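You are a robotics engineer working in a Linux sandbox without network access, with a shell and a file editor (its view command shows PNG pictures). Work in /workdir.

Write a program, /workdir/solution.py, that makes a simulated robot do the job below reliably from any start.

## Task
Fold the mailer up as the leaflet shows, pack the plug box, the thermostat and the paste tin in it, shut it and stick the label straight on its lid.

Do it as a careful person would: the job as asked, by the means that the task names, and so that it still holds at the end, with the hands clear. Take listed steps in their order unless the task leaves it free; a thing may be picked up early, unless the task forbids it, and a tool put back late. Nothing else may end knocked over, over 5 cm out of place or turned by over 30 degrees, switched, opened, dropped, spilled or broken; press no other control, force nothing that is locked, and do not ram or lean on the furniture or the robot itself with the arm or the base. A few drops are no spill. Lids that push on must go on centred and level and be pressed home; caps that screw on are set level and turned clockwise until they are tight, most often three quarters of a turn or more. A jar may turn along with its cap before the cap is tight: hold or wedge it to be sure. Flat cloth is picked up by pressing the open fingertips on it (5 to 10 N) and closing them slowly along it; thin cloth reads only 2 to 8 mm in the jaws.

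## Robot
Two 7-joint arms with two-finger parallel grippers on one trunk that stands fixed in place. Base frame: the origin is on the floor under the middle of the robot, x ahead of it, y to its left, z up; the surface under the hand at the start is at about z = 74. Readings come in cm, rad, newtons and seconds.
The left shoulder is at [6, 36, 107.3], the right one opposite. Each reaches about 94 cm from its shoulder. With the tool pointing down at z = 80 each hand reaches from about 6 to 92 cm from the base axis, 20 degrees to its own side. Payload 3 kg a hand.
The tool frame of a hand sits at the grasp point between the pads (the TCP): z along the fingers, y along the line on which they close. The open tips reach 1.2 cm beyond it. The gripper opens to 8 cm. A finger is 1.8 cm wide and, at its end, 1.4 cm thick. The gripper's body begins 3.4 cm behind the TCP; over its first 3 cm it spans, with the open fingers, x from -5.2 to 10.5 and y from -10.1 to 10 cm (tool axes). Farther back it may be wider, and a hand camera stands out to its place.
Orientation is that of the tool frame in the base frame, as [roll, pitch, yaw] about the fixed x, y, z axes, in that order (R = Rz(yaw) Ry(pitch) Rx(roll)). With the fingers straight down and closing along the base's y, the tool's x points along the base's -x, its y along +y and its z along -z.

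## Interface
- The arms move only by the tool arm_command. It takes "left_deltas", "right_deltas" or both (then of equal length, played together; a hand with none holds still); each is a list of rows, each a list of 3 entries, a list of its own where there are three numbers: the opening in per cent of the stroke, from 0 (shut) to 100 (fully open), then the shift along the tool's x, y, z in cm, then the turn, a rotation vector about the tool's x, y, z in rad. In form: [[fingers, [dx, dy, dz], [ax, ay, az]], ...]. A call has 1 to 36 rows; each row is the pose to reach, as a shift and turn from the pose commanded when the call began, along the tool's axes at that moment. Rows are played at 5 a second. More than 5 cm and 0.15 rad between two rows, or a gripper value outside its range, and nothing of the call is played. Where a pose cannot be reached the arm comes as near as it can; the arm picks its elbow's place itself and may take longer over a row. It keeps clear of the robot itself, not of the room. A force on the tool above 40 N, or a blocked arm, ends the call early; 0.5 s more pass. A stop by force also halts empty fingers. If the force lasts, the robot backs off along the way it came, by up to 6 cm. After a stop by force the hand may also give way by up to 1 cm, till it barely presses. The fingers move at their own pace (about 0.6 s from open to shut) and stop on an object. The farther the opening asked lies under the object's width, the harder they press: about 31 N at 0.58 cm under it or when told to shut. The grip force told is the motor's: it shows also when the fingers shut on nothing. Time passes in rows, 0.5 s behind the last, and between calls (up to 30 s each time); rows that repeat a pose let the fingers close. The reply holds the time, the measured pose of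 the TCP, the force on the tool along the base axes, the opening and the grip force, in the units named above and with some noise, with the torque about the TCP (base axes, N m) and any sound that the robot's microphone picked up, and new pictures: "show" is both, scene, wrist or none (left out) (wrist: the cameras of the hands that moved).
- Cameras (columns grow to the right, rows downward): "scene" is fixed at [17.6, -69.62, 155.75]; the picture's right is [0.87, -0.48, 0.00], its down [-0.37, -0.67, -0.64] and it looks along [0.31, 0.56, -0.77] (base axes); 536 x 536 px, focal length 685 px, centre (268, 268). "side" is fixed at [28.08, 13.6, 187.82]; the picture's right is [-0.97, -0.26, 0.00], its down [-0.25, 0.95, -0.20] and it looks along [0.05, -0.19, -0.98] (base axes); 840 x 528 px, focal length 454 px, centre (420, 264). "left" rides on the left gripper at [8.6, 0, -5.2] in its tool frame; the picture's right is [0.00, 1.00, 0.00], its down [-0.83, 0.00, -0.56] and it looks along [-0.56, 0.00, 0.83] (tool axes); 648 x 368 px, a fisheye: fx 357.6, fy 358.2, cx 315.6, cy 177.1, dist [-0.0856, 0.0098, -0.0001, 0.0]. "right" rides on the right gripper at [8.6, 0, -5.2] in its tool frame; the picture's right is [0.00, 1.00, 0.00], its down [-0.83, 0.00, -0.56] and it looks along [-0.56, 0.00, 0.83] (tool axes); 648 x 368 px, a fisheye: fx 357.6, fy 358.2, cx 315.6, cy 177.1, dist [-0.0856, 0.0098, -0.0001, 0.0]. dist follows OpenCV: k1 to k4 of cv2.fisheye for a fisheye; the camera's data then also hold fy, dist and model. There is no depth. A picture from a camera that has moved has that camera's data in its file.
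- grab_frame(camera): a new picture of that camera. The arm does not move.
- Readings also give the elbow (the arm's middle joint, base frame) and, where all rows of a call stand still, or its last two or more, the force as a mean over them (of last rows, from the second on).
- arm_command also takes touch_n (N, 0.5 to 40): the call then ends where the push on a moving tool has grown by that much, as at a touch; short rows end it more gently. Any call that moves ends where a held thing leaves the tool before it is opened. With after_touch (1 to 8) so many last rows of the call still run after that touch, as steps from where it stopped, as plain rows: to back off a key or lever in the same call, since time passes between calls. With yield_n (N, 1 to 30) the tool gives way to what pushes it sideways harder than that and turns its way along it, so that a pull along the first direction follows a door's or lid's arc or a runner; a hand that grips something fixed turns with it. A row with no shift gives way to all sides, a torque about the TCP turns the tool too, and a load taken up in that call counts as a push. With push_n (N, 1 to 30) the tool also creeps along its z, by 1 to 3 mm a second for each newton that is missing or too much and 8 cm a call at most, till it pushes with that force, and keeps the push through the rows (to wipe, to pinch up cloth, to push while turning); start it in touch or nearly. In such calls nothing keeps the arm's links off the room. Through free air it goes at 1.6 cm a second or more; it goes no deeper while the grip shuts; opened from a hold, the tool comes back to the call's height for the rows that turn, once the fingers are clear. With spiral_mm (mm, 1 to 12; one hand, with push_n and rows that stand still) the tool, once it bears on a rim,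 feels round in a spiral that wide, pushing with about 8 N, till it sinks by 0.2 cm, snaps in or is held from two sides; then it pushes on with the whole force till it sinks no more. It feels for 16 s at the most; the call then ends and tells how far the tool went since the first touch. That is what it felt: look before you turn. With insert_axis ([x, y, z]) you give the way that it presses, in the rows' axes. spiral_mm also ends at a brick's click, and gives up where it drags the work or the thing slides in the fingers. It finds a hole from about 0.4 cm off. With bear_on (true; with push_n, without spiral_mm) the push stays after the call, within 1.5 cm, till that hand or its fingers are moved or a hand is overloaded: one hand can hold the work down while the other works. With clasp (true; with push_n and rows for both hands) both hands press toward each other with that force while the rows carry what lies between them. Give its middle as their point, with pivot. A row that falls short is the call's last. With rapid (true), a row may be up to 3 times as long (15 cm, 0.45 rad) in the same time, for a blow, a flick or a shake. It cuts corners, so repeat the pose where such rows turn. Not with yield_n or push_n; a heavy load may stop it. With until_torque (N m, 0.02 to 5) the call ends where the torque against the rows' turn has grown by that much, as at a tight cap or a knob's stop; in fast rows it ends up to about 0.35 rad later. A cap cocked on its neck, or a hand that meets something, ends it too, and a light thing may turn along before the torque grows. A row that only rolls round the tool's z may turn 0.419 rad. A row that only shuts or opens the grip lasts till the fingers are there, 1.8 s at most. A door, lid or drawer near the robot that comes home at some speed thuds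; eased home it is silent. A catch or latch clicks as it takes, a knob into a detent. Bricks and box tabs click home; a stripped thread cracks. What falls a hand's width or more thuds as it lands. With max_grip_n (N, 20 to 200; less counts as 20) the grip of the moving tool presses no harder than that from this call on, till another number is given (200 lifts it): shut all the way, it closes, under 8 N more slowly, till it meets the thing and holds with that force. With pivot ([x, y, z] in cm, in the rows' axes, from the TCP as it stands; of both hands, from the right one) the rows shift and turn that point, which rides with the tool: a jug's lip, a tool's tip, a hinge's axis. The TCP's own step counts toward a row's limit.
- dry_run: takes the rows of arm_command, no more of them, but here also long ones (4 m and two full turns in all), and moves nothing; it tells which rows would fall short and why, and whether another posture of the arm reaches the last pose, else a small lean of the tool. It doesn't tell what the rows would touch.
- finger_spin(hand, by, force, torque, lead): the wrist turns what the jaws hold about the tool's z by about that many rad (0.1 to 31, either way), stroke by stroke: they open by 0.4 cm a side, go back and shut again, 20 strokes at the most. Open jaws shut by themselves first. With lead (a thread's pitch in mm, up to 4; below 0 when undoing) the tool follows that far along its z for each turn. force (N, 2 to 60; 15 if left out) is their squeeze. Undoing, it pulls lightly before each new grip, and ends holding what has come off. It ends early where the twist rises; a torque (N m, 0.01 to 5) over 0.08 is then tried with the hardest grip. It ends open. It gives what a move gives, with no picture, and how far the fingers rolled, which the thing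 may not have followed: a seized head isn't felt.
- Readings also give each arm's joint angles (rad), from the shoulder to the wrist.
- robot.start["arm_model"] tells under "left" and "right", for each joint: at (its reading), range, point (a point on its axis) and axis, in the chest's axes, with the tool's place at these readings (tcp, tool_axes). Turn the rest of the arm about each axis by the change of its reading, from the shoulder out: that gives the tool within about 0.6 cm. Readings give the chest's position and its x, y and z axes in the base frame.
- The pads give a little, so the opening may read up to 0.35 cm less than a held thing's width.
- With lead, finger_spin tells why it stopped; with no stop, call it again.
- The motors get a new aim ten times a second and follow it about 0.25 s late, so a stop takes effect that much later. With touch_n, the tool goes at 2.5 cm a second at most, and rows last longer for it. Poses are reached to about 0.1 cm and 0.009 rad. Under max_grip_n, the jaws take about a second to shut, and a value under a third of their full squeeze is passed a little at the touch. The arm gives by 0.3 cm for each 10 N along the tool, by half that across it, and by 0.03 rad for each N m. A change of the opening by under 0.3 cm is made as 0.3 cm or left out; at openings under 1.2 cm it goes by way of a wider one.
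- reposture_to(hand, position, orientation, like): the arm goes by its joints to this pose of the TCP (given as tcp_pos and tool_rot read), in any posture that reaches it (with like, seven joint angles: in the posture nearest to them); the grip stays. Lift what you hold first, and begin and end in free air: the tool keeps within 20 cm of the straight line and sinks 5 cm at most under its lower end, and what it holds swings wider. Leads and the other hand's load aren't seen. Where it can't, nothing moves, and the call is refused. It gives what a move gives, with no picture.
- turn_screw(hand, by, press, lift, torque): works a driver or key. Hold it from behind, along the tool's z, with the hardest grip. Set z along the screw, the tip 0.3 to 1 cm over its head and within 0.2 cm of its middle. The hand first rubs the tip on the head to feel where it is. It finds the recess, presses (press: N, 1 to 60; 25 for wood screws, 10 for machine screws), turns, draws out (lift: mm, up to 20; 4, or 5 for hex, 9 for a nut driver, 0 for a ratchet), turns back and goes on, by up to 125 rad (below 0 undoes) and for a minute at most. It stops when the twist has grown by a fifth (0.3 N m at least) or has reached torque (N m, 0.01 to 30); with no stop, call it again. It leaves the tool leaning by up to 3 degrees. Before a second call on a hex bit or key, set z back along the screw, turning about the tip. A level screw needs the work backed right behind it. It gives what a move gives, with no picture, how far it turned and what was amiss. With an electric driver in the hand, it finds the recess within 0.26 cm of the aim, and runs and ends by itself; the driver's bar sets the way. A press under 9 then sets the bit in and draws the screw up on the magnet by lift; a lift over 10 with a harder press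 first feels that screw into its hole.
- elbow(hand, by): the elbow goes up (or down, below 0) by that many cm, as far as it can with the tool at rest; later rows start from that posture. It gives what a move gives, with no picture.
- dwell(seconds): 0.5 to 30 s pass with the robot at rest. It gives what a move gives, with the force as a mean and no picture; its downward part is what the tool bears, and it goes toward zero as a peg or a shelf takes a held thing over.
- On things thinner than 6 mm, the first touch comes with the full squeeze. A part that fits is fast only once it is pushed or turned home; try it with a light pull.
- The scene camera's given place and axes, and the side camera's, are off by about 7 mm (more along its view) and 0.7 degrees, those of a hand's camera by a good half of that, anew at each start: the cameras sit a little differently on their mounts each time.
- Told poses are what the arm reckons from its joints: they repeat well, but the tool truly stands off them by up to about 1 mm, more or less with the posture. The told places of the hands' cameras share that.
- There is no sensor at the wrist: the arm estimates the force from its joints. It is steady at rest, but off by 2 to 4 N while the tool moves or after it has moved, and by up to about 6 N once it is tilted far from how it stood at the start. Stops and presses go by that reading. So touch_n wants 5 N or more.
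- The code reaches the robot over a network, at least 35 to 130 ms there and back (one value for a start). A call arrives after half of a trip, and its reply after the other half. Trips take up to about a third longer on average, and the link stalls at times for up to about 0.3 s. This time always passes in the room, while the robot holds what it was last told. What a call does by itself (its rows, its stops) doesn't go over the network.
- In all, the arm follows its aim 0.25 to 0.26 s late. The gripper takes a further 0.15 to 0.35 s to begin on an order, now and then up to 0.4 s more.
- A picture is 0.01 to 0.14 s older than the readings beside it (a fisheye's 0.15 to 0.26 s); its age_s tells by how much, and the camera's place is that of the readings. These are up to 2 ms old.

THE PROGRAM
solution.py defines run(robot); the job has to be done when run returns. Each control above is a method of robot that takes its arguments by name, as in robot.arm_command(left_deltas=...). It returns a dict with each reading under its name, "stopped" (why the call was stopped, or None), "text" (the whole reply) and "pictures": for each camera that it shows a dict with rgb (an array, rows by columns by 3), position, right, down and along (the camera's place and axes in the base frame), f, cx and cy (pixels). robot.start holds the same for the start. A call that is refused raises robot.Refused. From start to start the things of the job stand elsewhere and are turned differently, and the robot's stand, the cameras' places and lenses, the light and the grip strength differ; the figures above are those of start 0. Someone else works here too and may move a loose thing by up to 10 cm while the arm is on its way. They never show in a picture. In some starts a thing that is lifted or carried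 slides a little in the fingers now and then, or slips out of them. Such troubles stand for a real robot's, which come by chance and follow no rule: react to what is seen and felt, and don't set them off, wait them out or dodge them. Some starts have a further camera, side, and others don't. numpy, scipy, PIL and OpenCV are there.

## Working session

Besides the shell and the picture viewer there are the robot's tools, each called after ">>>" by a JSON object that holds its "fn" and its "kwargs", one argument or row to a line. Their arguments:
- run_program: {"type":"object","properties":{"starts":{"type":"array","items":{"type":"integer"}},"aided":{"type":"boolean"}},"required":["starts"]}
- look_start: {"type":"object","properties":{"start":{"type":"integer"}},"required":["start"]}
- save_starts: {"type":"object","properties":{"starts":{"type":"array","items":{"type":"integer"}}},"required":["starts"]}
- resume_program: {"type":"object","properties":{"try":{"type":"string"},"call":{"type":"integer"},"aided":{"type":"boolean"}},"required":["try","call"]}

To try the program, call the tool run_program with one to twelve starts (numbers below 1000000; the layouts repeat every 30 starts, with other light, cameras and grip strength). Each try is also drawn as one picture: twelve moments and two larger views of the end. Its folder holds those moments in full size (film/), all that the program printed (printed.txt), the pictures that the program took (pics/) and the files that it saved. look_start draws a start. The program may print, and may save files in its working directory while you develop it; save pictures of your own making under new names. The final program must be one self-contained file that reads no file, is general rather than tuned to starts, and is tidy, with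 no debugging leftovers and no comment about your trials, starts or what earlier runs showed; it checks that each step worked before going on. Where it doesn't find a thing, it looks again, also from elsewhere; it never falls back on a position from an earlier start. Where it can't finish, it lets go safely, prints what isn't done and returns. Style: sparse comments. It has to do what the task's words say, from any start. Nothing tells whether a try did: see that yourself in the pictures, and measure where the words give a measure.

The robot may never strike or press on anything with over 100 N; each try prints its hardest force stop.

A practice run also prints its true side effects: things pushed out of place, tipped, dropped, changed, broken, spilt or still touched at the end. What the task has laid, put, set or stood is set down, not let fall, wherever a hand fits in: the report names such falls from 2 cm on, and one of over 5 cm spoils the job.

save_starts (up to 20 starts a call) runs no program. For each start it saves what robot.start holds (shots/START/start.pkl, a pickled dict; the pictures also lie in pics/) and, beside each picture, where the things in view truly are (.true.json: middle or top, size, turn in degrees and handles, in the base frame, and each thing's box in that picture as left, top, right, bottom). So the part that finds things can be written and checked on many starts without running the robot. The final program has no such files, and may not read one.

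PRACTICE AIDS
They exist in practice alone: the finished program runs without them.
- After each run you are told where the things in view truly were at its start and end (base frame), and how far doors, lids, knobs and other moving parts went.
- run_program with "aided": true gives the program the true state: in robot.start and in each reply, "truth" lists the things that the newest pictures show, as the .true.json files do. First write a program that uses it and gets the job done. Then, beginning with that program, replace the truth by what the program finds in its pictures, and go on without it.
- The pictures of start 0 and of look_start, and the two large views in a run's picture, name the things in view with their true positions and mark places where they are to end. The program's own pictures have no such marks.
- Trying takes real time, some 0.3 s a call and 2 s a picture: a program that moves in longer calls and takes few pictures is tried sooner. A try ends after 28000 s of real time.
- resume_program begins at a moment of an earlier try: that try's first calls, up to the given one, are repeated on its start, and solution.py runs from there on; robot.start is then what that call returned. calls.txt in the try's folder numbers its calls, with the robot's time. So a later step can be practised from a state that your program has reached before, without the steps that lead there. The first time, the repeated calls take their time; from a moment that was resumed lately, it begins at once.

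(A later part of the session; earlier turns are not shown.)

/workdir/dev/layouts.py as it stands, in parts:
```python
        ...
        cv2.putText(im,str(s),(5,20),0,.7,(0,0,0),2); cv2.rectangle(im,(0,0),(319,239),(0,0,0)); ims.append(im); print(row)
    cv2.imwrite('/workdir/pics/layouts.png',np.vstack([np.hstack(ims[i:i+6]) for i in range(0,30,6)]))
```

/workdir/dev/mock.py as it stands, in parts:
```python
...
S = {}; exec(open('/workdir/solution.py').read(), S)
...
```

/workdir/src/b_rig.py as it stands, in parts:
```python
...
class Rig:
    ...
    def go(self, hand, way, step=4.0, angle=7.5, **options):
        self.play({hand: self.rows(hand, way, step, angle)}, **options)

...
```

```bash
cd /workdir && cat src/d_job.py
```

```text
# ---------------------------------------------------------------- the job

def pinch(hand, x=7.4, lean=10):
    """The tool pose that holds the flat front wall by its edge, in the mailer's frame."""
    return mirrored(tool(vec(x, -HALF_Y - 5.9, CARD / 2), vec(-sin(lean), cos(lean), 0), EX), SIDE[hand])


def front_at(angle):
    return turn(-EX, angle, PANELS['front'][1])


def lifter(x, y, z, lean, flip):
    """Shut fingers, the lower edge of their flat back at this point of a flap's frame."""
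    T = tool(vec(x, y, z), vec(0, sin(lean), -cos(lean)), flip * EX)
    return T @ shift(0, -np.sign(T[1, 1]) * 1.3, -TIP)


def presser(x, y, azimuth):
    """Fingertips on the flat card, the hand leaning over toward its camera."""
    d = vec(cos(azimuth), sin(azimuth), 0)
    return tool(vec(x, y, CARD), -d * sin(20) - EZ * cos(20), d, at=(0.9, 0, TIP))


def fork(x, y, z, lean, opening, finger=1):
    """Fingers side by side along x, leaning outward, with the end of the outer (1) or inner (-1) pad at that point."""
    return tool(vec(x, y, z), vec(-sin(lean), 0, -cos(lean)), -EY, at=(0, -finger * opening / 25, TIP)), opening


def scoop(hinge, length, y, angle, lean, opening, swing=0, lap=1.3):
    """The fork with its outer pad under the edge of a panel that stands at this angle."""
    edge = vec(hinge, y, CARD / 2) + length * vec(cos(angle), 0, sin(angle)) + CARD / 2 * vec(sin(angle), 0, -cos(angle))
    along = max(angle, 90 - lean)
    tip = edge - lap * vec(cos(along), 0, sin(along))
    return turn(EZ, swing, tip) @ fork(*tip, lean, opening)[0], opening


ITEMS = {'thermostat': (2.2, 5.1), 'paste tin': (1.8, 4.85), 'plug box': (1.7, 4.5)}


class Job:
    def __init__(self, robot):
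        self.rig = Rig(robot)
        self.box = np.eye(4)
        self.folds = dict.fromkeys(PANELS, 0.0)

    def hold_down(self, hand, T, force, opening):
        rig = self.rig
        rig.travel(hand, [shift(0, 0, 5) @ T, T], 90, opening)
        rig.go(hand, [shift(0, 0, 0.6) @ T], step=1.5)
        rig.insist(lambda: rig.go(hand, [shift(0, 0, -0.15) @ T], step=0.08))
        rig.bear(hand, force)

    def raise_flap(self, hand, H, length, x, flip):
        """Presses the fingers' back against a flap's edge and takes it up by friction.

        A first low lift leaves the edge off the table, so that the second one holds it higher on the fingers."""
        rig, ahead = self.rig, H[:3, 1]

        def at(y, z, lean=0):
            return H @ lifter(x, y, z, lean, flip)

        def tip():
            return apply(inv(H) @ rig.pose(hand) @ inv(lifter(0, 0, 0, 0, flip)), (0, 0, 0))[1:]

        def lift(edge, low, first, last, leaning):
            rig.go(hand, [at(edge - 0.6, low + 0.4)], step=0.5)
            rig.go(hand, [at(edge - 0.5, low)], step=0.05)
            if not rig.touch(hand, [at(edge + 0.7, low)], 0.05):
                return None
            rig.push(hand, [at(tip()[0], low - 0.12)], 8, ahead, step=0.04)
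            edge, z = tip()
            way = [at(edge + length * (cos(first) - cos(a)), z + length * (sin(a) - sin(first)), leaning * (a - first))
                   for a in span(first, last, 3)[1:]]
            rig.push(hand, way + way[-1:] * 15, 8, ahead)
            self.note(last)
            return edge if (rig.pose(hand)[:3, 3] - way[-1][:3, 3]) @ ahead < 0.6 else None

        edge = -length
        for stage in ((0.02, 0, 27, 0), (0.25, 8, 47, 0.4)):
            for _ in range(6):
                rig.insist(lambda: rig.go(hand, [at(edge - 0.8, tip()[1] + 0.3)], step=0.5))
                try:
                    found = lift(edge, *stage)
                except Stopped:
                    found = None
                    rig.bear(OTHER[hand], 25)
                if found is not None:
                    edge = found
                    break
            else:
                raise Failed('could not lift the edge of the blank')
        edge += length * cos(8)
        rig.go(hand, [at(edge - 3.5, 4.4, 17), at(edge - 2.0, 5.0, 18)], step=0.4)
        self.note('70')
        rig.wait(3)
        rig.go(hand, [at(edge - 3.5, 4.4, 17), at(-6.5, 4.6, 17), at(-7, 8, 17)], step=1)

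    def pick(self, name, hand, height):
        """Takes an item from the table and returns the tool's pose in the item's frame."""
        rig = self.rig
        for _ in range(4):
            item = self.find_item(name)
            G = item @ tool(vec(0, 0, height), -EZ, -EX)
            rig.travel(hand, [back_off(G, 7), G], 90, 100)
            try:
                rig.go(hand, [G], step=0.5, touch_n=12)
                rig.grip(hand, 0)
            except Stopped:
                pass
            if abs(rig.width(hand) - ITEMS[name][1]) < 0.3:
                return inv(item) @ G
            rig.grip(hand, 100)
            rig.go(hand, [back_off(G, 7)])
        raise Failed(f'could not take the {name}')

    def park(self, name, x, y):
        rig = self.rig
        grasp = self.pick(name, 'left', ITEMS[name][0])
        P = on_table(x, y, 0) @ shift(0, 0, 0.1) @ grasp
        rig.go('left', [back_off(rig.aim['left'], 8), back_off(P, 8), back_off(P, 1)])
        rig.go('left', [P], step=0.3)
        rig.grip('left', 100)
        rig.go('left', [back_off(P, 8)])

    def take_front(self, hand, x, angle=74):
        """Raises the front wall between the open fingers and pinches it, while the other hand holds the mailer."""
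        rig = self.rig
        G = pinch(hand, x, 0)
        P = self.box @ front_at(angle) @ G
        first = min(self.folds['front'] - 8, angle)
        way = []
        for a in span(first, angle, 4):
            edge = apply(self.box @ front_at(a), (x, -HALF_Y - WALL, 0))
            way.append(tool(edge, P[:3, 2], P[:3, 0], at=(0, 2.4 * SIDE[hand], -0.6)))
        before = shift(-1.2 * self.box[:3, 1]) @ way[0]
        rig.travel(hand, [back_off(before, 5)] + way, 92, 60)
        rig.go(hand, [before], step=1)
        rig.go(hand, way + [(P, 8)], step=0.4)
        rig.grip(hand, 0)
        if not 0.12 < rig.width(hand) < 0.5:
            raise Failed('the front wall is not in the fingers')
        self.holder, self.grasp, self.folds['front'] = hand, G, angle

    def bend_front(self, angle):
        self.rig.go(self.holder, [self.front_pose(a) for a in span(self.folds['front'], angle, 4)])
        self.folds['front'] = angle

    def front_pose(self, angle, box=None):
        return (self.box if box is None else box) @ front_at(angle) @ self.grasp

    def placed(self, hand, way):
        """A way given for the mailer's right side, on this hand's side of it in the base frame."""
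        return [(self.box @ mirrored(T, SIDE[hand]), opening) for T, opening in way]

    def set_front(self):
        """Bends the front wall right over and holds it there, so that it stays nearly upright afterwards."""
        rig, hand, other = self.rig, self.holder, OTHER[self.holder]
        x = abs(self.grasp[0, 3])

        def pushing(angle):
            point = apply(front_at(angle), (x, -HALF_Y - 5.3, 0))
            return tool(point, vec(-sin(10), 0, -cos(10)), EX, at=(0, 1.2, TIP)), 30

        self.bend_front(90)
        self.hold_down(other, self.box @ mirrored(presser(8.6, 3.5, 60), SIDE[other]), 20, 0)
        rig.go(hand, self.placed(hand, [pushing(90)]), step=0.2)
        rig.go(hand, self.placed(hand, map(pushing, span(90, 147, 3))))
        self.note('over')
        rig.wait(8)
        rig.go(hand, self.placed(hand, map(pushing, span(147, 72, 6))))
        self.note('free')
        self.grasp, self.folds['front'] = pinch(hand), 84
        rig.go(hand, [(self.front_pose(84), 20)], step=0.3)
        rig.grip(hand, 0)
        rig.rest(other)

    def fold_front_ear(self, hand):
        rig, way = self.rig, []
        self.bend_front(90)
        for angle in span(-12, 143, 6):
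            R = leaning(-10, np.interp(angle, (-12, 139), (20, 28)), np.interp(angle, (-12, 139), (-100, -90)))
            way.append((against(R, 'right front ear', (13.4, -10.3), {'front': 90, 'right front ear': angle}), 0))
        way = self.placed(hand, way)
        above = shift(0, 0, 7) @ way[0][0]
        rig.travel(hand, [above] + [T for T, _ in way], 92, 0)
        rig.go(hand, way, step=1)
        self.note('ear', [hand + ' front ear'])
        rig.wait(5)
        rig.go(hand, way[:-14:-1])
        rig.go(hand, [shift(0, 0, 7) @ rig.aim[hand]])
        self.folds[hand + ' front ear'] = 81

    def scoop_up(self, hand, way, height, name):
        """Lifts the mailer's front, gets a finger under the edge at which the way begins, and goes along the way."""
        rig, way = self.rig, self.placed(hand, way)
        outside = shift(3 * SIDE[hand] * self.box[:3, 0]) @ way[0][0]
        rig.travel(hand, [shift(0, 0, 6) @ outside, outside] + [T for T, _ in way], 92, 100)
        down = rig.aim[self.holder]
        rig.go(self.holder, [shift(0, 0, height) @ self.front_pose(84)], step=1)
        self.note('tilted', [name])
        rig.go(hand, [outside], step=1.5)
        rig.go(hand, way[:1], step=0.6)
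        rig.go(self.holder, [down], step=0.6)
        self.note('under', [name])
        rig.go(hand, way[:8], step=1)
        self.note('mid', [name])
        rig.go(hand, way[7:], step=1)
        self.note('up', [name])
        return way

    def fold_back_ear(self, hand):
        way = [scoop(9, 5.7, 9.4, a, np.interp(a, (50, 139), (40, 20)), np.interp(a, (50, 110), (100, 40)),
                     np.interp(a, (30, 80), (12, 0))) for a in span(23, 140, 6)]
        way = self.scoop_up(hand, way, 7, hand + ' back ear')
        self.rig.wait(5)
        self.rig.go(hand, way[:-14:-1])
        self.rig.go(hand, [shift(0, 0, 5) @ self.rig.aim[hand]])
        self.folds[hand + ' back ear'] = 81

    def lift_side(self, hand):
        way = [scoop(HALF_X, 13.57, 0, a, 40, 100) for a in span(9.5, 65, 5)]
        way = self.scoop_up(hand, way, 4.5, hand + ' outer')
        self.rig.go(hand, way[:1:-1])
        self.rig.go(hand, [shift(2 * SIDE[hand] * self.box[:3, 0]) @ self.rig.aim[hand]])
        self.folds[hand + ' outer'] = 25

    def change_hands(self):
        rig, old, new = self.rig, self.holder, OTHER[self.holder]
        self.bend_front(82)
        rig.grip(old, 30)
        rig.go(old, [back_off(rig.aim[old], 5)])
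        rig.rest(old)
        self.holder, self.grasp = new, pinch(new)
        P = self.front_pose(82)
        rig.travel(new, [back_off(P, 5), P], 92, 35)
        rig.go(new, [P], step=1)
        rig.grip(new, 0)

    def slide(self, box):
        way = [shift(0, 0, 0.5) @ B for B in [self.box] + between(self.box, box, 1.5, 3)] + [box]
        self.rig.go(self.holder, [self.front_pose(self.folds['front'], B) for B in way])
        self.box = box

    def let_go(self, hand, opening=30):
        self.rig.grip(hand, opening)
        self.rig.go(hand, [back_off(self.rig.aim[hand], 6)], step=1.5)

    def raise_back(self, hand):
        """Pulls the back wall up by its ear, which turns between the pads."""
        rig = self.rig

        def at(angle, ear):
            F = panel_frames({'back': angle, 'right back ear': ear})['right back ear']
            lean, normal = np.interp(angle, (0, 92), (10, -14)), F[:3, 2]
            z = vec(0, -sin(lean), -cos(lean))
            z -= normal * (z @ normal)
            return tool(apply(F, (13.4, 10.1, CARD / 2)), z, np.cross(normal, z)), 0

        way = self.placed(hand, [at(a, np.interp(a, (0, 92), (82, 77))) for a in span(0, 91, 3)])
        G = way[0][0]
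        rig.travel(hand, [back_off(G, 5)] + [T for T, _ in way], 92, 35)
        rig.go(hand, [G], step=1)
        rig.grip(hand, 0)
        self.note('ear pinched', ['back', hand + ' back ear'])
        rig.go(hand, way[:16])
        self.note('half', ['back', hand + ' back ear'])
        self.folds['back'] = 60
        rig.go(hand, way[15:])
        self.folds['back'] = 91
        self.note('up', ['back', hand + ' back ear'])

    def press_on(self, hand, x, y, z, inward=0):
        """Bears down on an edge with the inner finger, so that the hand stays clear of the other side."""
        rig = self.rig
        T = turn(EX, 20, (x, y, z)) @ fork(x + 0.7 * cos(12), y, z - 0.7 * sin(12), 12, 100, -1)[0]
        T, dragged = (P for P, _ in self.placed(hand, [(T, 100), (shift(-inward, 0, 0) @ T, 100)]))
        rig.travel(hand, [back_off(T, 5), T], 92, 100)
        rig.go(hand, [shift(0, 0, 1) @ T], step=1)
        if not rig.touch(hand, [shift(0, 0, -1) @ T], 0.1):
            raise Failed('found nothing to press on')
        if inward:
            rig.go(hand, [dragged @ inv(T) @ rig.aim[hand]], step=0.2)
        rig.bear(hand, 18)

    def roll_side(self, hand):
        rig, N = self.rig, [hand + ' outer', hand + ' top', hand + ' inner', 'front', 'back']

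        def curl(outer, bend, lean, opening, reach):
            """The inner finger on the inner wall's face."""
            F = panel_frames({'right outer': outer, 'right top': bend / 2, 'right inner': bend / 2})['right inner']
            pad = apply(F, (16.52 + reach, -1, 0))
            back = pad + 1.45 * vec(-cos(lean), 0, sin(lean))
            return fork(*(pad - F[:3, 2] * max(0, (back - pad) @ F[:3, 2])), lean, opening, -1)

        way = self.placed(hand, [scoop(HALF_X, 13.57, -1, a, np.interp(a, (60, 100), (40, 30)), np.interp(a, (40, 80), (100, 50)))
                                 for a in span(10, 100, 5)])
        outside = shift(2.5 * SIDE[hand] * self.box[:3, 0]) @ way[0][0]
        rig.travel(hand, [shift(0, 0, 8) @ outside, outside] + [T for T, _ in way], 96, 100)
        rig.go(hand, [outside] + way[:10], step=1)
        self.note('55', N)
        rig.go(hand, way[9:], step=1)
        self.note('100', N)
        rig.wait(4)
        rig.go(hand, way[:4:-1])
        self.note('back', N)
        keys = np.array([(35, 4, 30, 0, 3.2), (70, 16, 30, 0, 3.4), (92, 16, 30, 25, 3.6), (92, 45, 30, 62, 3.8), (92, 70, 28, 80, 3.9),
                         (92, 90, 22, 75, 4), (92, 110, 14, 62, 4.1), (92, 130, 6, 53, 4.4), (92, 150, 0, 38, 4.5), (92, 180, 0, 12, 3.9)])
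        parts = [self.placed(hand, [curl(*(a + t * (b - a))) for t in span(0, 1, 0.15)]) for a, b in zip(keys, keys[1:])]
        rig.go(hand, [(shift(3 * SIDE[hand] * self.box[:3, 0]) @ rig.aim[hand], 100)])
        rig.go(hand, [(shift(4 * SIDE[hand] * self.box[:3, 0]) @ parts[0][0][0], 100)])
        rig.grip(hand, 0)
        for part, key in zip(parts, keys[1:]):
            rig.go(hand, part, step=1)
            if key[1] > 16 or key[0] > 90:
                self.note(key[1], N)
        rig.grip(hand, 0)
        print(rig.reply['text'][-200:])
        self.note('squeezed', N)
```

```bash
cd /workdir && cat dev/aid.py dev/mock.py dev/h3.py
```

```text
# ---------------------------------------------------------------- dev aids
np.set_printoptions(suppress=True, precision=2, linewidth=200)
NAMES = {'front': 'front wall', 'back': 'back wall', 'lid': 'lid', 'tuck': 'tuck flap'}
for _s in HANDS:
    NAMES.update({f'{_s} {a}': f'{_s} {b}' for a, b in (('front ear', 'front ear'), ('back ear', 'back ear'), ('wing', 'lid wing'), ('outer', 'outer wall'), ('top', 'wall top'), ('inner', 'inner wall'))})
KNOWN = {}; MOCK = False
def truth(rig, cams=('side',), need=()):
    T = {}
    for c in list(cams) + ['scene', 'left', 'right']:
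        if c not in cams and 'mailer' in T and all('mailer ' + NAMES.get(n, '') in T or n in T for n in need): break
        for t in rig.robot.grab_frame(camera=c)['truth']: T.setdefault(t['name'], t)
    return T
def true_box(T):
    m = T['mailer']; yaw = m['yaw']; v = 0
    for n in ('front', 'back', 'left outer', 'right outer'):
        t = T.get('mailer ' + NAMES[n])
        if t: v += complex(*t['axis'][:2]) / complex(*PANELS[n][2][:2])
    if v: yaw = np.degrees(np.angle(v))
    return on_table(*m['centre'][:2], yaw)
def true_folds(T):
    return {n: T['mailer ' + k]['now'] for n, k in NAMES.items() if 'mailer ' + k in T}
def report(rig, tag, need=(), cams=('side',), box=None):
    T = truth(rig, cams, need); B = true_box(T); f = true_folds(T); KNOWN.update(f)
    ab = lambda n: ''.join(w[0] for w in n.split()).upper() if ' ' in n else n
    s = '%s: box %s %.1f z%.2f t%s |' % (tag, B[:2, 3], yaw_of(B), T['mailer']['centre'][2] - 74.15, T['mailer']['tilt'])
    s += ' '.join('%s=%.0f' % (ab(n), a) for n, a in f.items() if abs(a) > 1.5 or n in need)
    s += ''.join(' z%s=%.1f' % (ab(n), T['mailer ' + NAMES[n]]['centre'][2] - 74.15) for n in need if 'mailer ' + NAMES[n] in T and tag == 'tilted')
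    for h in HANDS:
        p = apply(inv(B), rig.pose(h)[:3, 3])
        if np.linalg.norm(p) < 33: s += ' | %s %s F%s w%.2f' % (h[0], p, np.round(rig.force(h) @ B[:3, :3]).astype(int), rig.width(h))
    print(s); return B
CAMERA = tool(vec(8.6, 0, -5.2), vec(-.56, 0, .83), EY)
def eye(at, target, down):
    a = unit(np.array(target, float) - at); return tool(np.array(at, float), a, np.cross(down, a)) @ inv(CAMERA)
class Aided(Job):
    def __init__(self, robot):
        global JOB
        JOB = self; Job.__init__(self, robot)
        if not MOCK: __import__('pickle').dump({k: v for k, v in robot.start.items() if k != 'pictures'}, open('resume.pkl', 'wb'))
    def note(self, tag, need=('front',)): return report(self.rig, tag, need)
    def sync(self, tag='sync', need=()):
        self.box = report(self.rig, tag, need); self.folds.update(KNOWN)
        h = getattr(self, 'holder', None)
        if h and not MOCK: self.grasp = inv(self.box @ front_at(self.folds['front'])) @ self.rig.pose(h)
        return self.box
def insist(f):
    for k in range(5):
        try: return f()
        except Stopped as e: print('insist', str(e)[:60])
def _find_item(self, name):
    t = truth(self.rig, ('side',), [name])[name]
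    return on_table(*t['centre'][:2], wrap(t['yaw'], 180) if name == 'plug box' else 0)
Aided.find_item = _find_item
def _regain(self, hand, need=('front',)):
    B = self.sync('resume', need); self.rig.opening[hand] = 0; self.holder = hand; self.grasp = inv(B @ front_at(self.folds['front'])) @ self.rig.pose(hand)
Aided.regain = _regain
"""kinematic stand-in for the robot: python dev/mock.py START [yaw x y]"""
import sys, pickle, json, glob, copy, numpy as np
from scipy.spatial.transform import Rotation
S = {}; exec(open('/workdir/solution.py').read(), S)
S['MOCK'] = True; SEEN = set(); FACES = {n: S['outer_face'](n, .8) + (0, 0, .15) for n in S['PANELS']}
class Robot:
    class Refused(Exception): pass
    def __init__(s, n):
        s.start = pickle.load(open(f'/workdir/shots/{n}/start.pkl', 'rb')); s.T = {}
        for f in glob.glob(f'/workdir/shots/{n}/pics/*.true.json'):
            for t in json.load(open(f))['things']: s.T.setdefault(t['name'], t)
        s.T = {k: v for k, v in s.T.items() if 'now' not in v}
        s.arms = {h: S['Arm'](s.start, h) for h in S['HANDS']}; s.r = dict(s.start); s.n = 0; s.t = 0
        s.q = {h: np.array(s.start[h + '_joint angles']) for h in s.arms}; s.P = {}
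        for h in s.arms:
            s.P[h] = S['shift'](s.start[h + '_tcp_pos']); s.P[h][:3, :3] = Rotation.from_euler('xyz', s.start[h + '_tool_rot']).as_matrix()
    def arm_command(s, **a):
        s.n += 1; rows = {h: a[h + '_deltas'] for h in s.arms if h + '_deltas' in a}; P0 = dict(s.P); worst = 99; notes = {}
        for i in range(len(next(iter(rows.values())))):
            s.t += .2
            for h, r in rows.items():
                g, d, w = r[i]; D = S['shift'](d); D[:3, :3] = Rotation.from_rotvec(w).as_matrix(); T = P0[h] @ D
                E = S['inv'](s.P[h]) @ T; assert np.linalg.norm(E[:3, 3]) <= 5 and np.linalg.norm(S['rotvec'](E)) <= .15 and 0 <= g <= 100 and len(r) <= 36
                q = s.arms[h].solve(T, s.q[h])
                if q is None:
                    if s.n not in SEEN: print('  mock: call', s.n, h, 'unreachable', T[:3, 3], s.q[h]); SEEN.add(s.n)
                else: s.q[h] = q
                s.P[h] = T; s.r[h + "_grip_width"] = max(.3, g * .08)
                if i % 2 or i == len(r) - 1: s.check(h, T, g, notes)
            A, B = (s.arms[h].balls(s.q[h]) for h in s.arms)
            worst = min(worst, (np.linalg.norm(A[:, None, :3] - B[None, :, :3], axis=2) - A[:, None, 3] - B[None, :, 3]).min(),
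                        S['box_distance'](S['apply'](S['inv'](s.P['left']) @ s.P['right'], S['box_points'](S['hand_boxes'](100)[6:], 2)), S['hand_boxes'](100)[6:]).min())
        if worst < 2.5: notes['arms'] = worst
        if notes: print('  mock: call', s.n, [f.name for f in __import__('traceback').extract_stack() if f.filename == '<string>' and f.name not in ('play', '_logged', 'go', '<lambda>')][-2:], ' '.join('%s %.1f' % kv for kv in notes.items()))
        for h in s.arms:
            s.r[h + '_tcp_pos'] = s.P[h][:3, 3].tolist(); s.r[h + '_tool_rot'] = Rotation.from_matrix(s.P[h][:3, :3]).as_euler('xyz').tolist(); s.r[h + '_joint angles'] = s.q[h].tolist()
        s.r['stopped'] = None; s.r['text'] = ''; return dict(s.r)
    def check(s, h, T, g, notes):
        boxes = np.vstack([S['hand_boxes'](g), [((-4.2, -4.2, -29), (4.2, 4.2, -10.4))]]); d = {}
        corners = S['apply'](T, S['box_points'](boxes, 2.5)); d['table'] = S['apply'](T, S['box_points'](boxes[6:], 99))[:, 2].min() - 74
        d['tips'] = corners[:, 2].min() - 74 + .45
        f = s.T.get('label feeder')
        if f: d['feeder'] = S['box_distance'](S['apply'](S['inv'](S['on_table'](*f['centre'][:2], f['yaw'])), corners), np.array([((-6, -8.5, 0), (6, 6, 7.5))])).min() - 1
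        J = S.get('JOB')
        if J:
            F = S['panel_frames'](J.folds)
            for n, P in FACES.items(): d[n] = S['box_distance'](S['apply'](S['inv'](T) @ J.box @ F[n], P), boxes[6:]).min()
        for k, v in d.items():
            if v < .5: notes[h[0] + ':' + k] = min(v, notes.get(h[0] + ':' + k, 9))
    def dwell(s, seconds): s.t += seconds; return dict(s.r)
    def grab_frame(s, camera): return dict(s.r, truth=list(s.T.values()))
r = Robot(int(sys.argv[1]))
if __import__('os').environ.get('FROM'):
    r.start = pickle.load(open(__import__('os').environ['FROM'], 'rb')); r.r = dict(r.start)
    for h in r.arms:
        r.q[h] = np.array(r.start[h + '_joint angles']); r.P[h] = S['shift'](r.start[h + '_tcp_pos']); r.P[h][:3, :3] = Rotation.from_euler('xyz', r.start[h + '_tool_rot']).as_matrix()
if len(sys.argv) > 2: r.T['mailer'].update(yaw=float(sys.argv[2]), centre=[float(sys.argv[3]), float(sys.argv[4]), 74.1])
S['KNOWN'].update(json.loads(__import__('os').environ.get('FOLDS', '{}')))
def report(rig, *a, **k):
    if getattr(r, 'synced', 0): S['KNOWN'].clear(); return S['JOB'].box
    r.synced = 1; return S['true_box'](r.T)
S['report'] = report
S['run'](r); print('mock ok', r.n, 'calls', round(r.t), 's')

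def run(robot):
    J = Aided(robot); rig = J.rig; J.regain('left')
    if MOCK:
        J.grasp = pinch('left'); rig.travel('left', [J.front_pose(90)], 92, 0); rig.rest('right')
    J.raise_back('right')
    J.bend_front(82); J.let_go('left'); J.holder = None; J.sync('free', ['front', 'back', 'left back ear'])
    J.press_on('left', 9.55, 2.7, 6.1, 1.3); J.note('pressed', ['front', 'back', 'left back ear'])
    J.let_go('right'); J.sync('alone', ['front', 'back', 'left back ear'])
    J.roll_side('right')
    J.let_go('right', 40); J.sync('done', ['front', 'back', 'right inner'])
```

```bash
cd /workdir && python - <<'E'
s=open('dev/mock.py').read()
s=s.replace("S['report'] = report\n","S['report'] = report\n_t = S['Rig'].touch\nS['Rig'].touch = lambda self, hand, way, step, force=5: (self.go(hand, S['between'](self.aim[hand], way[-1], np.linalg.norm(way[-1][:3,3]-self.aim[hand][:3,3])/1.9)[:1], step), True)[1]\n")
open('dev/mock.py','w').write(s)
E
FOLDS='{"front":90,"left front ear":80,"right front ear":82,"left back ear":80,"right back ear":82,"left outer":17,"right outer":25}' ./mk h3 15 -90.6 52.3 6.9; cat dev/chk.py | head -70; cat dev/geo.py
```

```text
  mock: call 12 ['run', 'press_on'] l:left wing 0.4
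  mock: call 13 ['run', 'press_on'] l:left wing 0.3
  mock: call 14 ['run', 'press_on'] l:left wing 0.3
  mock: call 15 ['insist', 'push'] l:left wing 0.3
  mock: call 16 ['let_go', 'grip'] r:right wing 0.3
  mock: call 30 ['run', 'roll_side'] arms 2.2
  mock: call 31 ['run', 'roll_side'] arms 1.6
  mock: call 32 ['run', 'roll_side'] arms 1.3
  mock: call 33 ['run', 'roll_side'] arms 1.3
mock ok 36 calls 70 s
"""offline clearance checks in the mailer frame"""
import functools, pickle
exec(open('/workdir/src/a_core.py').read()); exec(open('/workdir/src/b_rig.py').read()); _s = open('/workdir/src/d_job.py').read(); exec(_s[:_s.index('class Job')])
np.set_printoptions(suppress=True, precision=2, linewidth=160)
@functools.lru_cache(None)
def hp(g):
    B = hand_boxes(g); a = np.linspace(0, 2 * np.pi, 24, endpoint=False)
    wrist = np.array([(4.6 * np.cos(t), 4.6 * np.sin(t), -z) for t in a for z in np.arange(10.4, 29.5, 1.5)])
    return box_points(B[:6], .4), np.vstack([box_points(B[6:], .7), wrist])
def panel_dist(P, name, F):
    Q = apply(inv(F[name]), P); O = PANELS[name][3][:, :2]
    e = np.roll(O, -1, 0) - O; n = np.c_[e[:, 1], -e[:, 0]]; n /= np.linalg.norm(n, axis=1)[:, None]
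    n *= np.sign(((O - O.mean(0)) * n).sum(1))[:, None]
    d2 = (Q[:, :2] @ n.T - (O * n).sum(1)).max(1); dz = np.abs(Q[:, 2] - .15) - .15
    return (np.hypot(np.maximum(d2, 0), np.maximum(dz, 0)) + np.minimum(np.maximum(d2, dz), 0)).min()
def clear(T, g, folds, B=np.eye(4)):
    F = {k: B @ v for k, v in panel_frames(folds).items()}; out = []
    for P in hp(round(g)):
        P = apply(T, P); d = {n: panel_dist(P, n, F) for n in PANELS}; d['table'] = P[:, 2].min(); out.append(d)
    return out
def show(tag, T, g, folds, other=None, B=np.eye(4), n=2):
    f, b = clear(T, g, folds, B); low = lambda d: ' '.join('%s %.2f' % (k, d[k]) for k in sorted(d, key=d.get)[:n])
    s = '%-8s fing: %-38s body: %-38s' % (tag, low(f), low(b))
    if other is not None: s += ' hands %.2f' % hands(T, g, *other)
    print(s)
def hands(T, g, T2, g2):
    W = np.array([((-4.2, -4.2, -29), (4.2, 4.2, -10.4))])
    return box_distance(apply(inv(T2) @ T, np.vstack(hp(round(g)))), np.vstack([hand_boxes(g2), W])).min()
START = pickle.load(open('/workdir/shots/15/start.pkl', 'rb'))
ARMS = {h: Arm(START, h) for h in HANDS}
def reach(h, Ts):
    a = ARMS[h]; T0 = a.forward(a.q0)[0]; best = None
    for mid in (None, 1, -1):
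        way = [Ts[0]] if mid is None else [shift(Ts[0][:3, 3] - T0[:3, 3]) @ T0 @ turn(EZ, 100 * mid), Ts[0]]
        P = [T0]
        for T in way: P += between(P[-1], T)
        n = len(P)
        for T in Ts[1:]: P += between(P[-1], T)
        Q = a.follow(P, a.q0)
        if Q is not None: return np.array(Q[n - 1:])
def touch(R, g, folds, name, flat, gap=0.):
    """pose with orientation R whose tip middle is under the flat point of the panel, just touching its outer face"""
    F = panel_frames(folds); P = apply(F[name], vec(*flat, 0)); n = -F[name][:3, 2]; lo, hi = 0., 5.
    for _ in range(9):
        m = (lo + hi) / 2; T = shift(P + n * m) @ R @ shift(0, 0, -.4)
        if panel_dist(apply(T, hp(g)[0]), name, F) > gap: hi = m
        else: lo = m
    return shift(P + n * hi) @ R @ shift(0, 0, -.4), hi
def orient(az, lean, spin):
    """leaning toward azimuth az; spin 0 = camera on top"""
    d = vec(cos(az), sin(az), 0)
    return tool(vec(0, 0, 0), -d * sin(lean) - EZ * cos(lean), -d * cos(lean) + EZ * sin(lean)) @ turn(EZ, spin)
def worst(T, g, folds, target, other=None):
    f, b = clear(T, g, folds); d = {'f ' + k: v for k, v in f.items() if k not in target}; d.update({'b ' + k: v for k, v in b.items()})
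    if other is not None: d['hands'] = hands(T, g, *other) - 1.5
    k = min(d, key=d.get); return d[k], k
def gap(qa, qb):
    A, B = ARMS['left'].balls(qa), ARMS['right'].balls(qb)
    return (np.linalg.norm(A[:, None, :3] - B[None, :, :3], axis=2) - A[:, None, 3] - B[None, :, 3]).min()
def presser(x, y, az, lean):
    d = vec(cos(az), sin(az), 0); return tool(vec(x, y, CARD), -d * sin(lean) - EZ * cos(lean), d, at=(.9, 0, TIP))
import json, glob, pickle, numpy as np, cv2
def load(f):
    c = json.load(open(f.replace('.png', '.json'))); c['rgb'] = cv2.imread(f)[:, :, ::-1].copy(); return c
def project(c, P):
    D = np.asarray(P, float) - np.array(c['position'])
    x, y, z = D @ np.array(c['right']), D @ np.array(c['down']), D @ np.array(c['along'])
    if c.get('model') == 'fisheye':
        r = np.hypot(x, y) + 1e-9; t = np.arctan2(r, z); k = c['dist']
        d = t * (1 + k[0] * t**2 + k[1] * t**4 + k[2] * t**6 + k[3] * t**8)
        return np.stack([c['cx'] + c['f'] * d * x / r, c['cy'] + c['fy'] * d * y / r], -1)
    return np.stack([c['cx'] + c['f'] * x / z, c['cy'] + c['f'] * y / z], -1)
def rect(c, o, u, v, ur, vr, s, grid=1, lab=2):
    """picture of the plane o + a u + b v; a to the right, b up"""
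    a = np.arange(ur[0], ur[1], 1 / s); b = np.arange(vr[1], vr[0], -1 / s)
    A, B = np.meshgrid(a, b)
    q = project(c, np.array(o) + A[..., None] * np.array(u) + B[..., None] * np.array(v)).astype(np.float32) - 0.5
    im = cv2.remap(np.ascontiguousarray(c['rgb'][:, :, ::-1]), q[..., 0], q[..., 1], cv2.INTER_CUBIC)
    if grid:
        for x in np.arange(np.ceil(ur[0]), ur[1], grid):
            for y in np.arange(np.ceil(vr[0]), vr[1], grid):
                cv2.circle(im, (int(round((x - ur[0]) * s)), int(round((vr[1] - y) * s))), 1, (0, 255, 255) if (x % 5 or y % 5) else (0, 0, 255), -1)
        for x in np.arange(np.ceil(ur[0]), ur[1], 1):
            if x % lab == 0: cv2.putText(im, '%d' % x, (int((x - ur[0]) * s) - 6, im.shape[0] - 4), 0, .4, (0, 255, 0), 1)
        for y in np.arange(np.ceil(vr[0]), vr[1], 1):
            if y % lab == 0: cv2.putText(im, '%d' % y, (2, int((vr[1] - y) * s) + 4), 0, .4, (0, 255, 0), 1)
    return im
```

View /workdir/start0/pics/000_scene.png

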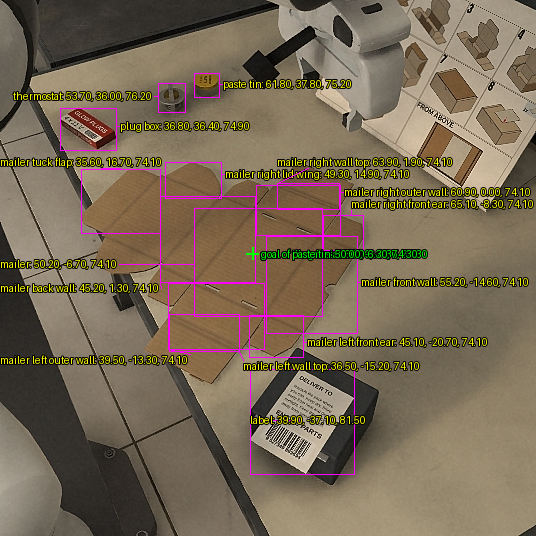

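>>> {"fn": "resume_program", "kwargs": {
  "try": "052_start15",
  "call": 177,
  "aided": true
}}

```text
start 15: the program ran to its end; ended at 459 s after 74 calls; force stops 0; side effects: none; picture: runs/053_start15/film.png
truly, at the start (base frame, cm): mailer middle [54.0, -5.3, 74.1], turned -83.0 degrees; plug box middle [47.8, 32.7, 74.9], turned -22.0 degrees; mailer inside top [54.4, -5.3, 74.3], turned -83.0 degrees; thermostat middle [82.0, 23.6, 76.2], turned 160.0 degrees; paste tin middle [58.5, 25.8, 75.2], turned 167.0 degrees; label middle [64.7, -35.7, 81.5], turned -121.0 degrees; label feeder middle [66.9, -37.0, 77.7], turned -121.0 degrees; mailer left inner wall middle [51.6, 14.3, 74.1], turned to 0.0 degrees (shut 90.0, open 0.0); mailer right inner wall middle [56.4, -24.9, 74.1], turned to 0.0 degrees (shut 90.0, open 0.0); mailer right wall top middle [56.0, -21.4, 74.1], turned to 0.0 degrees (shut 90.0, open 0.0); mailer right outer wall middle [55.5, -17.8, 74.1], turned to 0.0 degrees (shut 90.0, open 0.0); mailer right back ear middle [64.6, -15.9, 74.1], turned to 0.0 degrees (shut 90.0, open 0.0); mailer left wall top middle [52.1, 10.8, 74.1], turned to 0.0 degrees (shut 90.0, open 0.0); mailer left outer wall middle [52.5, 7.2, 74.1], turned to 0.0 degrees (shut 90.0, open 0.0); mailer right front ear middle [46.2, -18.1, 74.1], turned to -0.0 degrees (shut 90.0, open 0.0); mailer right lid wing middle [73.9, -13.6, 74.1], turned to 0.0 degrees (shut 90.0, open 0.0)
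truly, at the end (base frame, cm): mailer middle [52.5, 13.0, 74.2], turned -91.0 degrees; plug box middle [46.0, 54.0, 74.9], turned 0.0 degrees; mailer inside top [52.9, 13.0, 74.3], turned -91.0 degrees; thermostat middle [66.0, 54.0, 76.2], turned 160.0 degrees; paste tin middle [57.0, 54.0, 75.2], turned 167.0 degrees; label middle [64.7, -35.7, 81.5], turned -121.0 degrees; mailer left back ear middle [59.2, 22.3, 78.3], turned to 80.3 degrees (shut 90.0, open 0.0); mailer left outer wall middle [52.7, 25.4, 75.2], turned to 19.0 degrees (shut 90.0, open 0.0); mailer left front ear middle [48.4, 22.8, 77.7], turned to 73.0 degrees (shut 90.0, open 0.0); mailer right inner wall middle [52.1, -5.8, 78.4], turned to 0.2 degrees (shut 90.0, open 0.0); mailer right wall top middle [52.2, -2.6, 77.0], turned to -0.2 degrees (shut 90.0, open 0.0); mailer right front ear middle [48.2, 3.7, 77.7], turned to 82.5 degrees (shut 90.0, open 0.0); mailer right outer wall middle [52.3, 0.7, 75.5], turned to 24.3 degrees (shut 90.0, open 0.0); mailer left wall top middle [52.7, 28.8, 76.4], turned to 0.9 degrees (shut 90.0, open 0.0); mailer back wall middle [61.0, 12.8, 76.4], turned to 42.5 degrees (shut 90.0, open 0.0); mailer front wall middle [45.7, 13.1, 77.3], turned to 78.6 degrees (shut 90.0, open 0.0)
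truly, parts that move: mailer left inner wall turns from 90 (shut) to 0 (open) degrees: 0 at the start, 0 to 10.5 on the way, 1 at the end; mailer right inner wall turns from 90 (shut) to 0 (open) degrees: 0 at the start, 0 to 9.1 on the way, 0.2 at the end; mailer right wall top turns from 90 (shut) to 0 (open) degrees: 0 at the start, -0.2 to 10.2 on the way, -0.2 at the end; mailer right outer wall turns from 90 (shut) to 0 (open) degrees: 0 at the start, 0 to 57.3 on the way, 24.3 at the end; mailer right back ear turns from 90 (shut) to 0 (open) degrees: 0 at the start, 0 to 141 on the way, 81.6 at the end; mailer left wall top turns from 90 (shut) to 0 (open) degrees: 0 at the start, 0 to 11.6 on the way, 0.9 at the end; mailer left outer wall turns from 90 (shut) to 0 (open) degrees: 0 at the start, 0 to 57.3 on the way, 19 at the end; mailer right front ear turns from 90 (shut) to 0 (open) degrees: -0 at the start, -1.3 to 142 on the way, 82.5 at the end
.07   5.65] F[ 1 -6 19] w8.00 | r [15.13 -1.36 13.14] F[-1  0 -1] w6.50
100: box [52.9 14.9] -94.3 z2.15 t12 |front=79 back=44 LFE=76 LBE=80 LO=19 RFE=83 RO=41 RT=1 RI=1 | l [-5.16  1.35  4.16] F[ 1  1 -1] w8.00 | r [14.17 -1.24 14.2 ] F[-1 -1  1] w4.04
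back: box [52.8 14.6] -94.0 z-0.05 t0 |front=79 back=43 LFE=73 LBE=80 LO=19 RO=33 RT=1 RI=1 | l [-5.53  1.44  4.06] F[ 2  1 -1] w8.00 | r [24.99 -0.77 10.32] F[-1  0  1] w7.94
16.0: box [52.8 14.6] -94.0 z-0.05 t0 |front=79 back=43 LFE=73 LBE=80 LO=19 RFE=83 RO=33 RT=1 RI=1 | l [-5.5   1.45  4.07] F[ 2  1 -1] w8.00 | r [18.02 -1.04 11.52] F[-3  1  0] w1.98
45.0: box [52.8 14.6] -94.0 z0.05 t0 |front=79 back=43 LFE=73 LBE=80 LO=19 RFE=83 RO=32 RT=1 RI=1 | l [-5.5   1.45  4.07] F[ 1  1 -1] w8.00 | r [16.77 -1.07  9.96] F[-2 -2  1] w4.98
70.0: box [52.8 14.6] -94.0 z-0.05 t0 |front=79 back=43 LFE=73 LBE=80 LO=19 RFE=83 RO=23 RT=0 RI=0 | l [-5.5   1.45  4.07] F[ 1  1 -1] w8.00 | r [16.08 -1.14  8.09] F[-1 -2  0] w6.48
90.0: box [52.8 14.6] -94.0 z-0.05 t0 |front=79 back=43 LFE=73 LBE=80 LO=19 RFE=83 RBE=82 RO=22 RT=0 RI=0 | l [-5.5   1.45  4.07] F[ 2  1 -2] w8.00 | r [15.48 -1.18  7.05] F[-2 -1  1] w5.88
110.0: box [52.8 14.5] -93.4 z-0.05 t0 |front=78 back=43 LFE=73 LBE=80 LO=19 RFE=83 RBE=82 RO=22 RT=-0 RI=0 | l [-5.58  1.5   4.07] F[ 2  1 -2] w8.00 | r [14.95 -1.33  6.14] F[-2 -1  2] w5.08
130.0: box [52.7 14.3] -92.3 z-0.05 t0 |front=78 back=43 LFE=73 LBE=80 LO=19 RFE=83 RBE=82 RO=20 RT=-0 RI=0 | l [-5.76  1.7   4.07] F[ 2  1 -1] w8.00 | r [14.65 -1.56  5.02] F[-2 -2  1] w4.37
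150.0: box [52.6 14.1] -91.7 z-0.05 t0 |back=43 LFE=73 LBE=80 LO=19 RFE=83 RBE=82 RO=16 RT=-0 RI=0 | l [-5.97  1.84  4.07] F[ 2  0 -2] w8.00 | r [14.81 -1.57  4.01] F[-3 -2  1] w3.18
180.0: box [52.5 13.7] -91.1 z-0.05 t0 |front=79 back=43 LFE=73 LBE=80 LO=19 RFE=83 RBE=82 RO=16 RT=-0 RI=0 | l [-6.33  1.99  4.07] F[ 2  0 -2] w8.00 | r [15.55 -1.62  3.9 ] F[-3 -2  1] w0.90
right_elbow: [20.69, -16.7, 129.19]
right joints allow a turn about the tool's z of: [0.698, -5.061]
chest position: [0.01, 0.01, 107.3]
chest axes: [[1.0, 0.0, 0.0], [0.0, 1.0, 0.0], [0.0, 0.0, 1.0]]
squeezed: box [52.5 13.7] -91.1 z-0.05 t0 |front=79 back=43 LFE=73 LBE=80 LO=19 RFE=83 RBE=82 RO=18 RT=-0 RI=0 | l [-6.33  2.    4.07] F[ 2  0 -2] w8.00 | r [15.55 -1.62  3.89] F[-3 -2  1] w0.00
done: box [52.5 13. ] -91.1 z0.05 t0 |front=79 back=42 LFE=73 LBE=80 LO=19 RFE=82 RO=24 RI=0 | l [-7.03  2.    4.06] F[ 2  1 -2] w8.00 | r [14.84 -1.62  9.83] F[-2 -1  0] w3.20
```

```bash
cd /workdir && cut -c1-230 runs/053_start15/printed.txt | head -12; ls runs/053_start15/pics | tail -50 | tr '\n' ' '
```

```text
resume: box [52.3  6.9] -90.6 z0.05 t0 |front=89 LFE=79 LO=17 RFE=83 RBE=82 RO=25 | l [-7.46 -6.19  6.15] F[ 0  0 -2] w0.28 | r [21.12 -0.03  6.65] F[-3  0  1] w8.00
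ear pinched: box [52.3  6.9] -90.6 z0.05 t0 |front=90 back=0 LFE=79 LO=17 RBE=82 RO=25 | l [-7.48 -6.19  6.15] F[ 0 -1 -1] w0.28 | r [ 9.62 10.11  4.54] F[-1 -2  2] w0.28
half: box [51.5  6.7] -93.4 z0.15 t1 |front=91 back=26 LFE=79 LO=10 RFE=83 RBE=81 RO=16 | l [-7.54 -6.11  6.09] F[ -4 -10   1] w0.31 | r [9.61 7.71 6.16] F[2 8 2] w0.37
up: box [51.8  6.9] -92.3 z0.05 t0 |front=91 back=78 LFE=80 LBE=80 LO=9 RFE=84 RBE=76 RO=15 | l [-7.4  -6.11  6.07] F[-1 -6  0] w0.28 | r [10.   2.9  4.7] F[2 2 9] w0.29
free: box [51.7  6.9] -91.1 z-0.05 t0 |front=80 back=79 LFE=78 LO=17 RFE=83 RBE=77 RO=18 | l [-8.35 -7.19 11.93] F[ 1  1 -1] w2.38 | r [9.96 2.69 4.61] F[1 1 8] w0.28
pressed: box [51.7  7. ] -91.7 z0.05 t0 |LFE=78 LBE=96 LO=18 RFE=83 RBE=76 RO=18 | l [-12.87   2.63   6.41] F[ 0 -7 19] w8.00 | r [9.99 2.67 4.64] F[-2 -1  0] w0.28
alone: box [51.8  7. ] -91.7 z0.05 t0 |LFE=78 LBE=96 LO=18 RFE=83 RBE=76 RO=18 | l [-12.86   2.52   6.39] F[ 1 -6 16] w8.00 | r [10.45  1.18 10.39] F[-2 -1  1] w2.38
55: box [52.8  7.3] -94.0 z0.05 t0 |LFE=78 LBE=98 LO=18 RO=50 RT=4 RI=4 | l [-12.72   1.07   5.65] F[ 1 -6 19] w8.00 | r [15.13 -1.36 13.14] F[-1  0 -1] w6.50
100: box [52.9 14.9] -94.3 z2.15 t12 |front=79 back=44 LFE=76 LBE=80 LO=19 RFE=83 RO=41 RT=1 RI=1 | l [-5.16  1.35  4.16] F[ 1  1 -1] w8.00 | r [14.17 -1.24 14.2 ] F[-1 -1  1] w4.04
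back: box [52.8 14.6] -94.0 z-0.05 t0 |front=79 back=43 LFE=73 LBE=80 LO=19 RO=33 RT=1 RI=1 | l [-5.53  1.44  4.06] F[ 2  1 -1] w8.00 | r [24.99 -0.77 10.32] F[-1  0  1] w7.94
16.0: box [52.8 14.6] -94.0 z-0.05 t0 |front=79 back=43 LFE=73 LBE=80 LO=19 RFE=83 RO=33 RT=1 RI=1 | l [-5.5   1.45  4.07] F[ 2  1 -1] w8.00 | r [18.02 -1.04 11.52] F[-3  1  0] w1.98
45.0: box [52.8 14.6] -94.0 z0.05 t0 |front=79 back=43 LFE=73 LBE=80 LO=19 RFE=83 RO=32 RT=1 RI=1 | l [-5.5   1.45  4.07] F[ 1  1 -1] w8.00 | r [16.77 -1.07  9.96] F[-2 -2  1] w4.98
248_right.json 248_right.png 251_side.json 251_side.png 252_scene.json 252_scene.png 253_left.json 253_left.png 254_right.json 254_right.png 257_side.json 257_side.png 258_scene.json 258_scene.png 259_left.json 259_left.png 260_right.json 260_right.png 262_side.json 262_side.png 265_side.json 265_side.png 272_side.json 272_side.png 274_side.json 274_side.png 276_side.json 276_side.png 278_side.json 278_side.png 280_side.json 280_side.png 282_side.json 282_side.png 284_side.json 284_side.png 285_scene.json 285_scene.png 286_left.json 286_left.png 287_right.json 287_right.png 289_side.json 289_side.png 290_scene.json 290_scene.png 292_side.json 292_side.png 295_side.json 295_side.png 
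```

View /workdir/runs/053_start15/film.png

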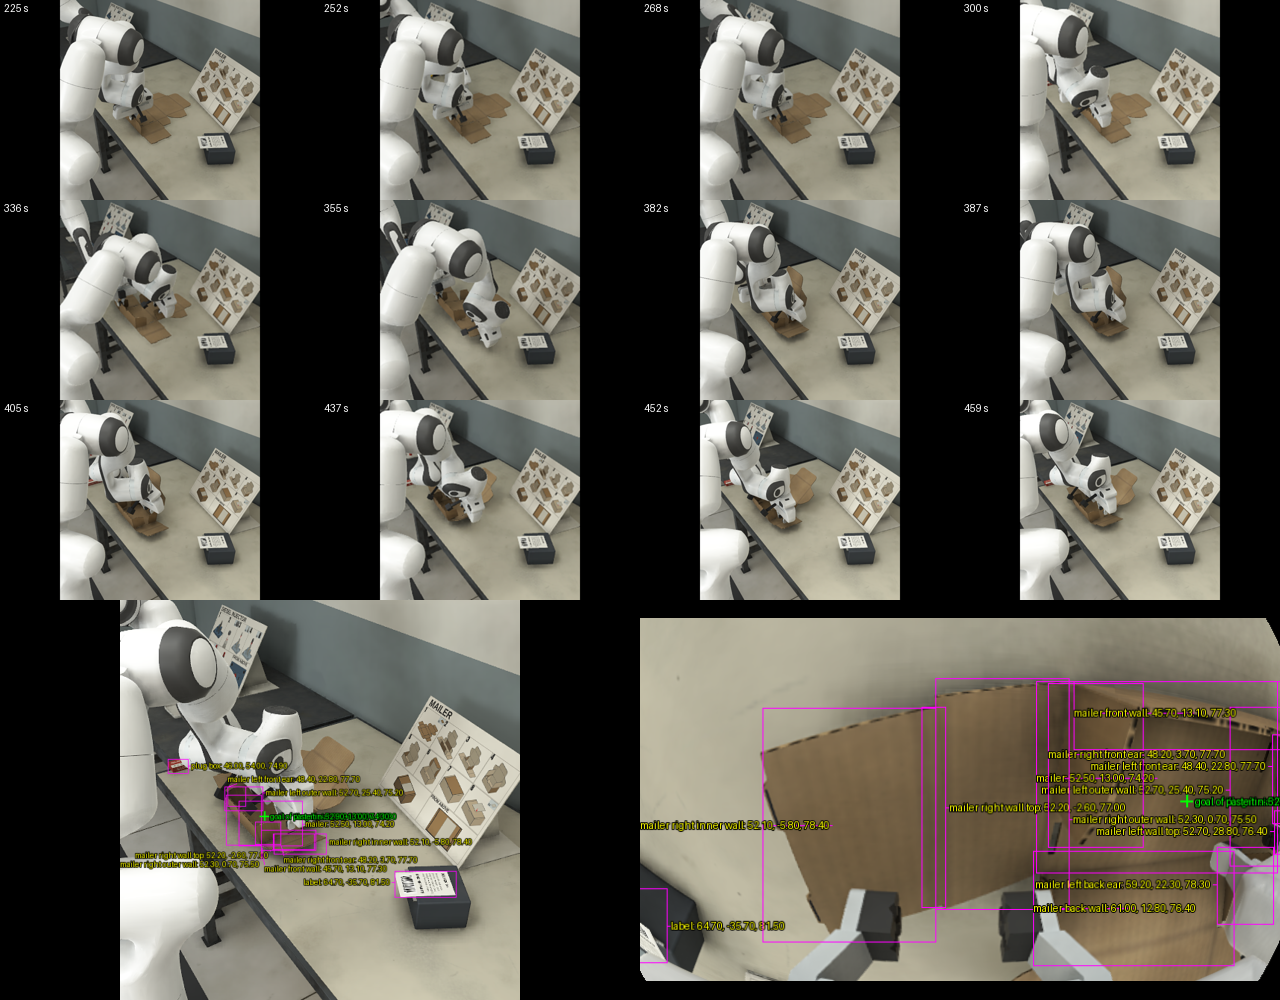

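```bash
cd /workdir && ls runs/053_start15/pics | grep png | tr '\n' ' '; cat runs/053_start15/calls.txt | sed -n '178,262p' | cut -c1-110 | grep -v grab_frame | head -50
```

```text
219_side.png 220_side.png 225_side.png 227_side.png 229_side.png 230_scene.png 231_left.png 232_right.png 236_side.png 237_scene.png 238_left.png 239_right.png 245_side.png 246_scene.png 247_left.png 248_right.png 251_side.png 252_scene.png 253_left.png 254_right.png 257_side.png 258_scene.png 259_left.png 260_right.png 262_side.png 265_side.png 272_side.png 274_side.png 276_side.png 278_side.png 280_side.png 282_side.png 284_side.png 285_scene.png 286_left.png 287_right.png 289_side.png 290_scene.png 292_side.png 295_side.png 179 371.1 s arm_command
180 372.7 s arm_command
181 374.3 s arm_command
183 378.2 s arm_command
185 382.2 s arm_command
190 383.8 s arm_command
191 385.4 s arm_command
192 386.8 s arm_command
197 392.1 s arm_command
198 393.7 s arm_command
199 396.5 s arm_command
200 398.6 s arm_command
201 401.1 s arm_command
206 403.1 s arm_command
207 404.4 s arm_command
212 408.8 s arm_command
213 414.6 s arm_command
218 418.6 s arm_command
220 423.3 s dwell
221 426.7 s arm_command
223 427.6 s arm_command
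224 428.5 s arm_command
225 430.7 s arm_command
226 434.7 s arm_command
227 436.9 s arm_command
229 439.2 s arm_command
231 442.0 s arm_command
233 444.8 s arm_command
235 447.1 s arm_command
237 449.4 s arm_command
239 451.6 s arm_command
244 454.2 s arm_command
247 455.8 s arm_command
249 457.6 s arm_command
250 459.2 s arm_command
```

```bash
cd /workdir && cat > dev/sheet.py <<'E'
"""python dev/sheet.py RUN out.png n1 n2 ... : contact sheet of a run's pictures"""
import sys, glob, cv2, numpy as np
run = glob.glob('/workdir/runs/%s*' % sys.argv[1])[0]; ims = []
for n in sys.argv[3:]:
    f = glob.glob(run + '/pics/%s_*.png' % n.zfill(3))[0]; im = cv2.imread(f)
    if 'side' in f: im = im[60:428, 150:798]
    elif 'scene' in f: im = cv2.resize(im[120:420, 0:528], (648, 368))
    cv2.putText(im, f.split('/')[-1][:-4], (5, 18), 0, .6, (0, 255, 255), 2); ims.append(im)
if len(ims) % 2: ims.append(ims[0] * 0)
cv2.imwrite('/workdir/pics/' + sys.argv[2], np.vstack([np.hstack(ims[i:i + 2]) for i in range(0, len(ims), 2)]))
E
python dev/sheet.py 053 a.png 231 232 247 248 253 254 259 260
```

```text
(no output)
```

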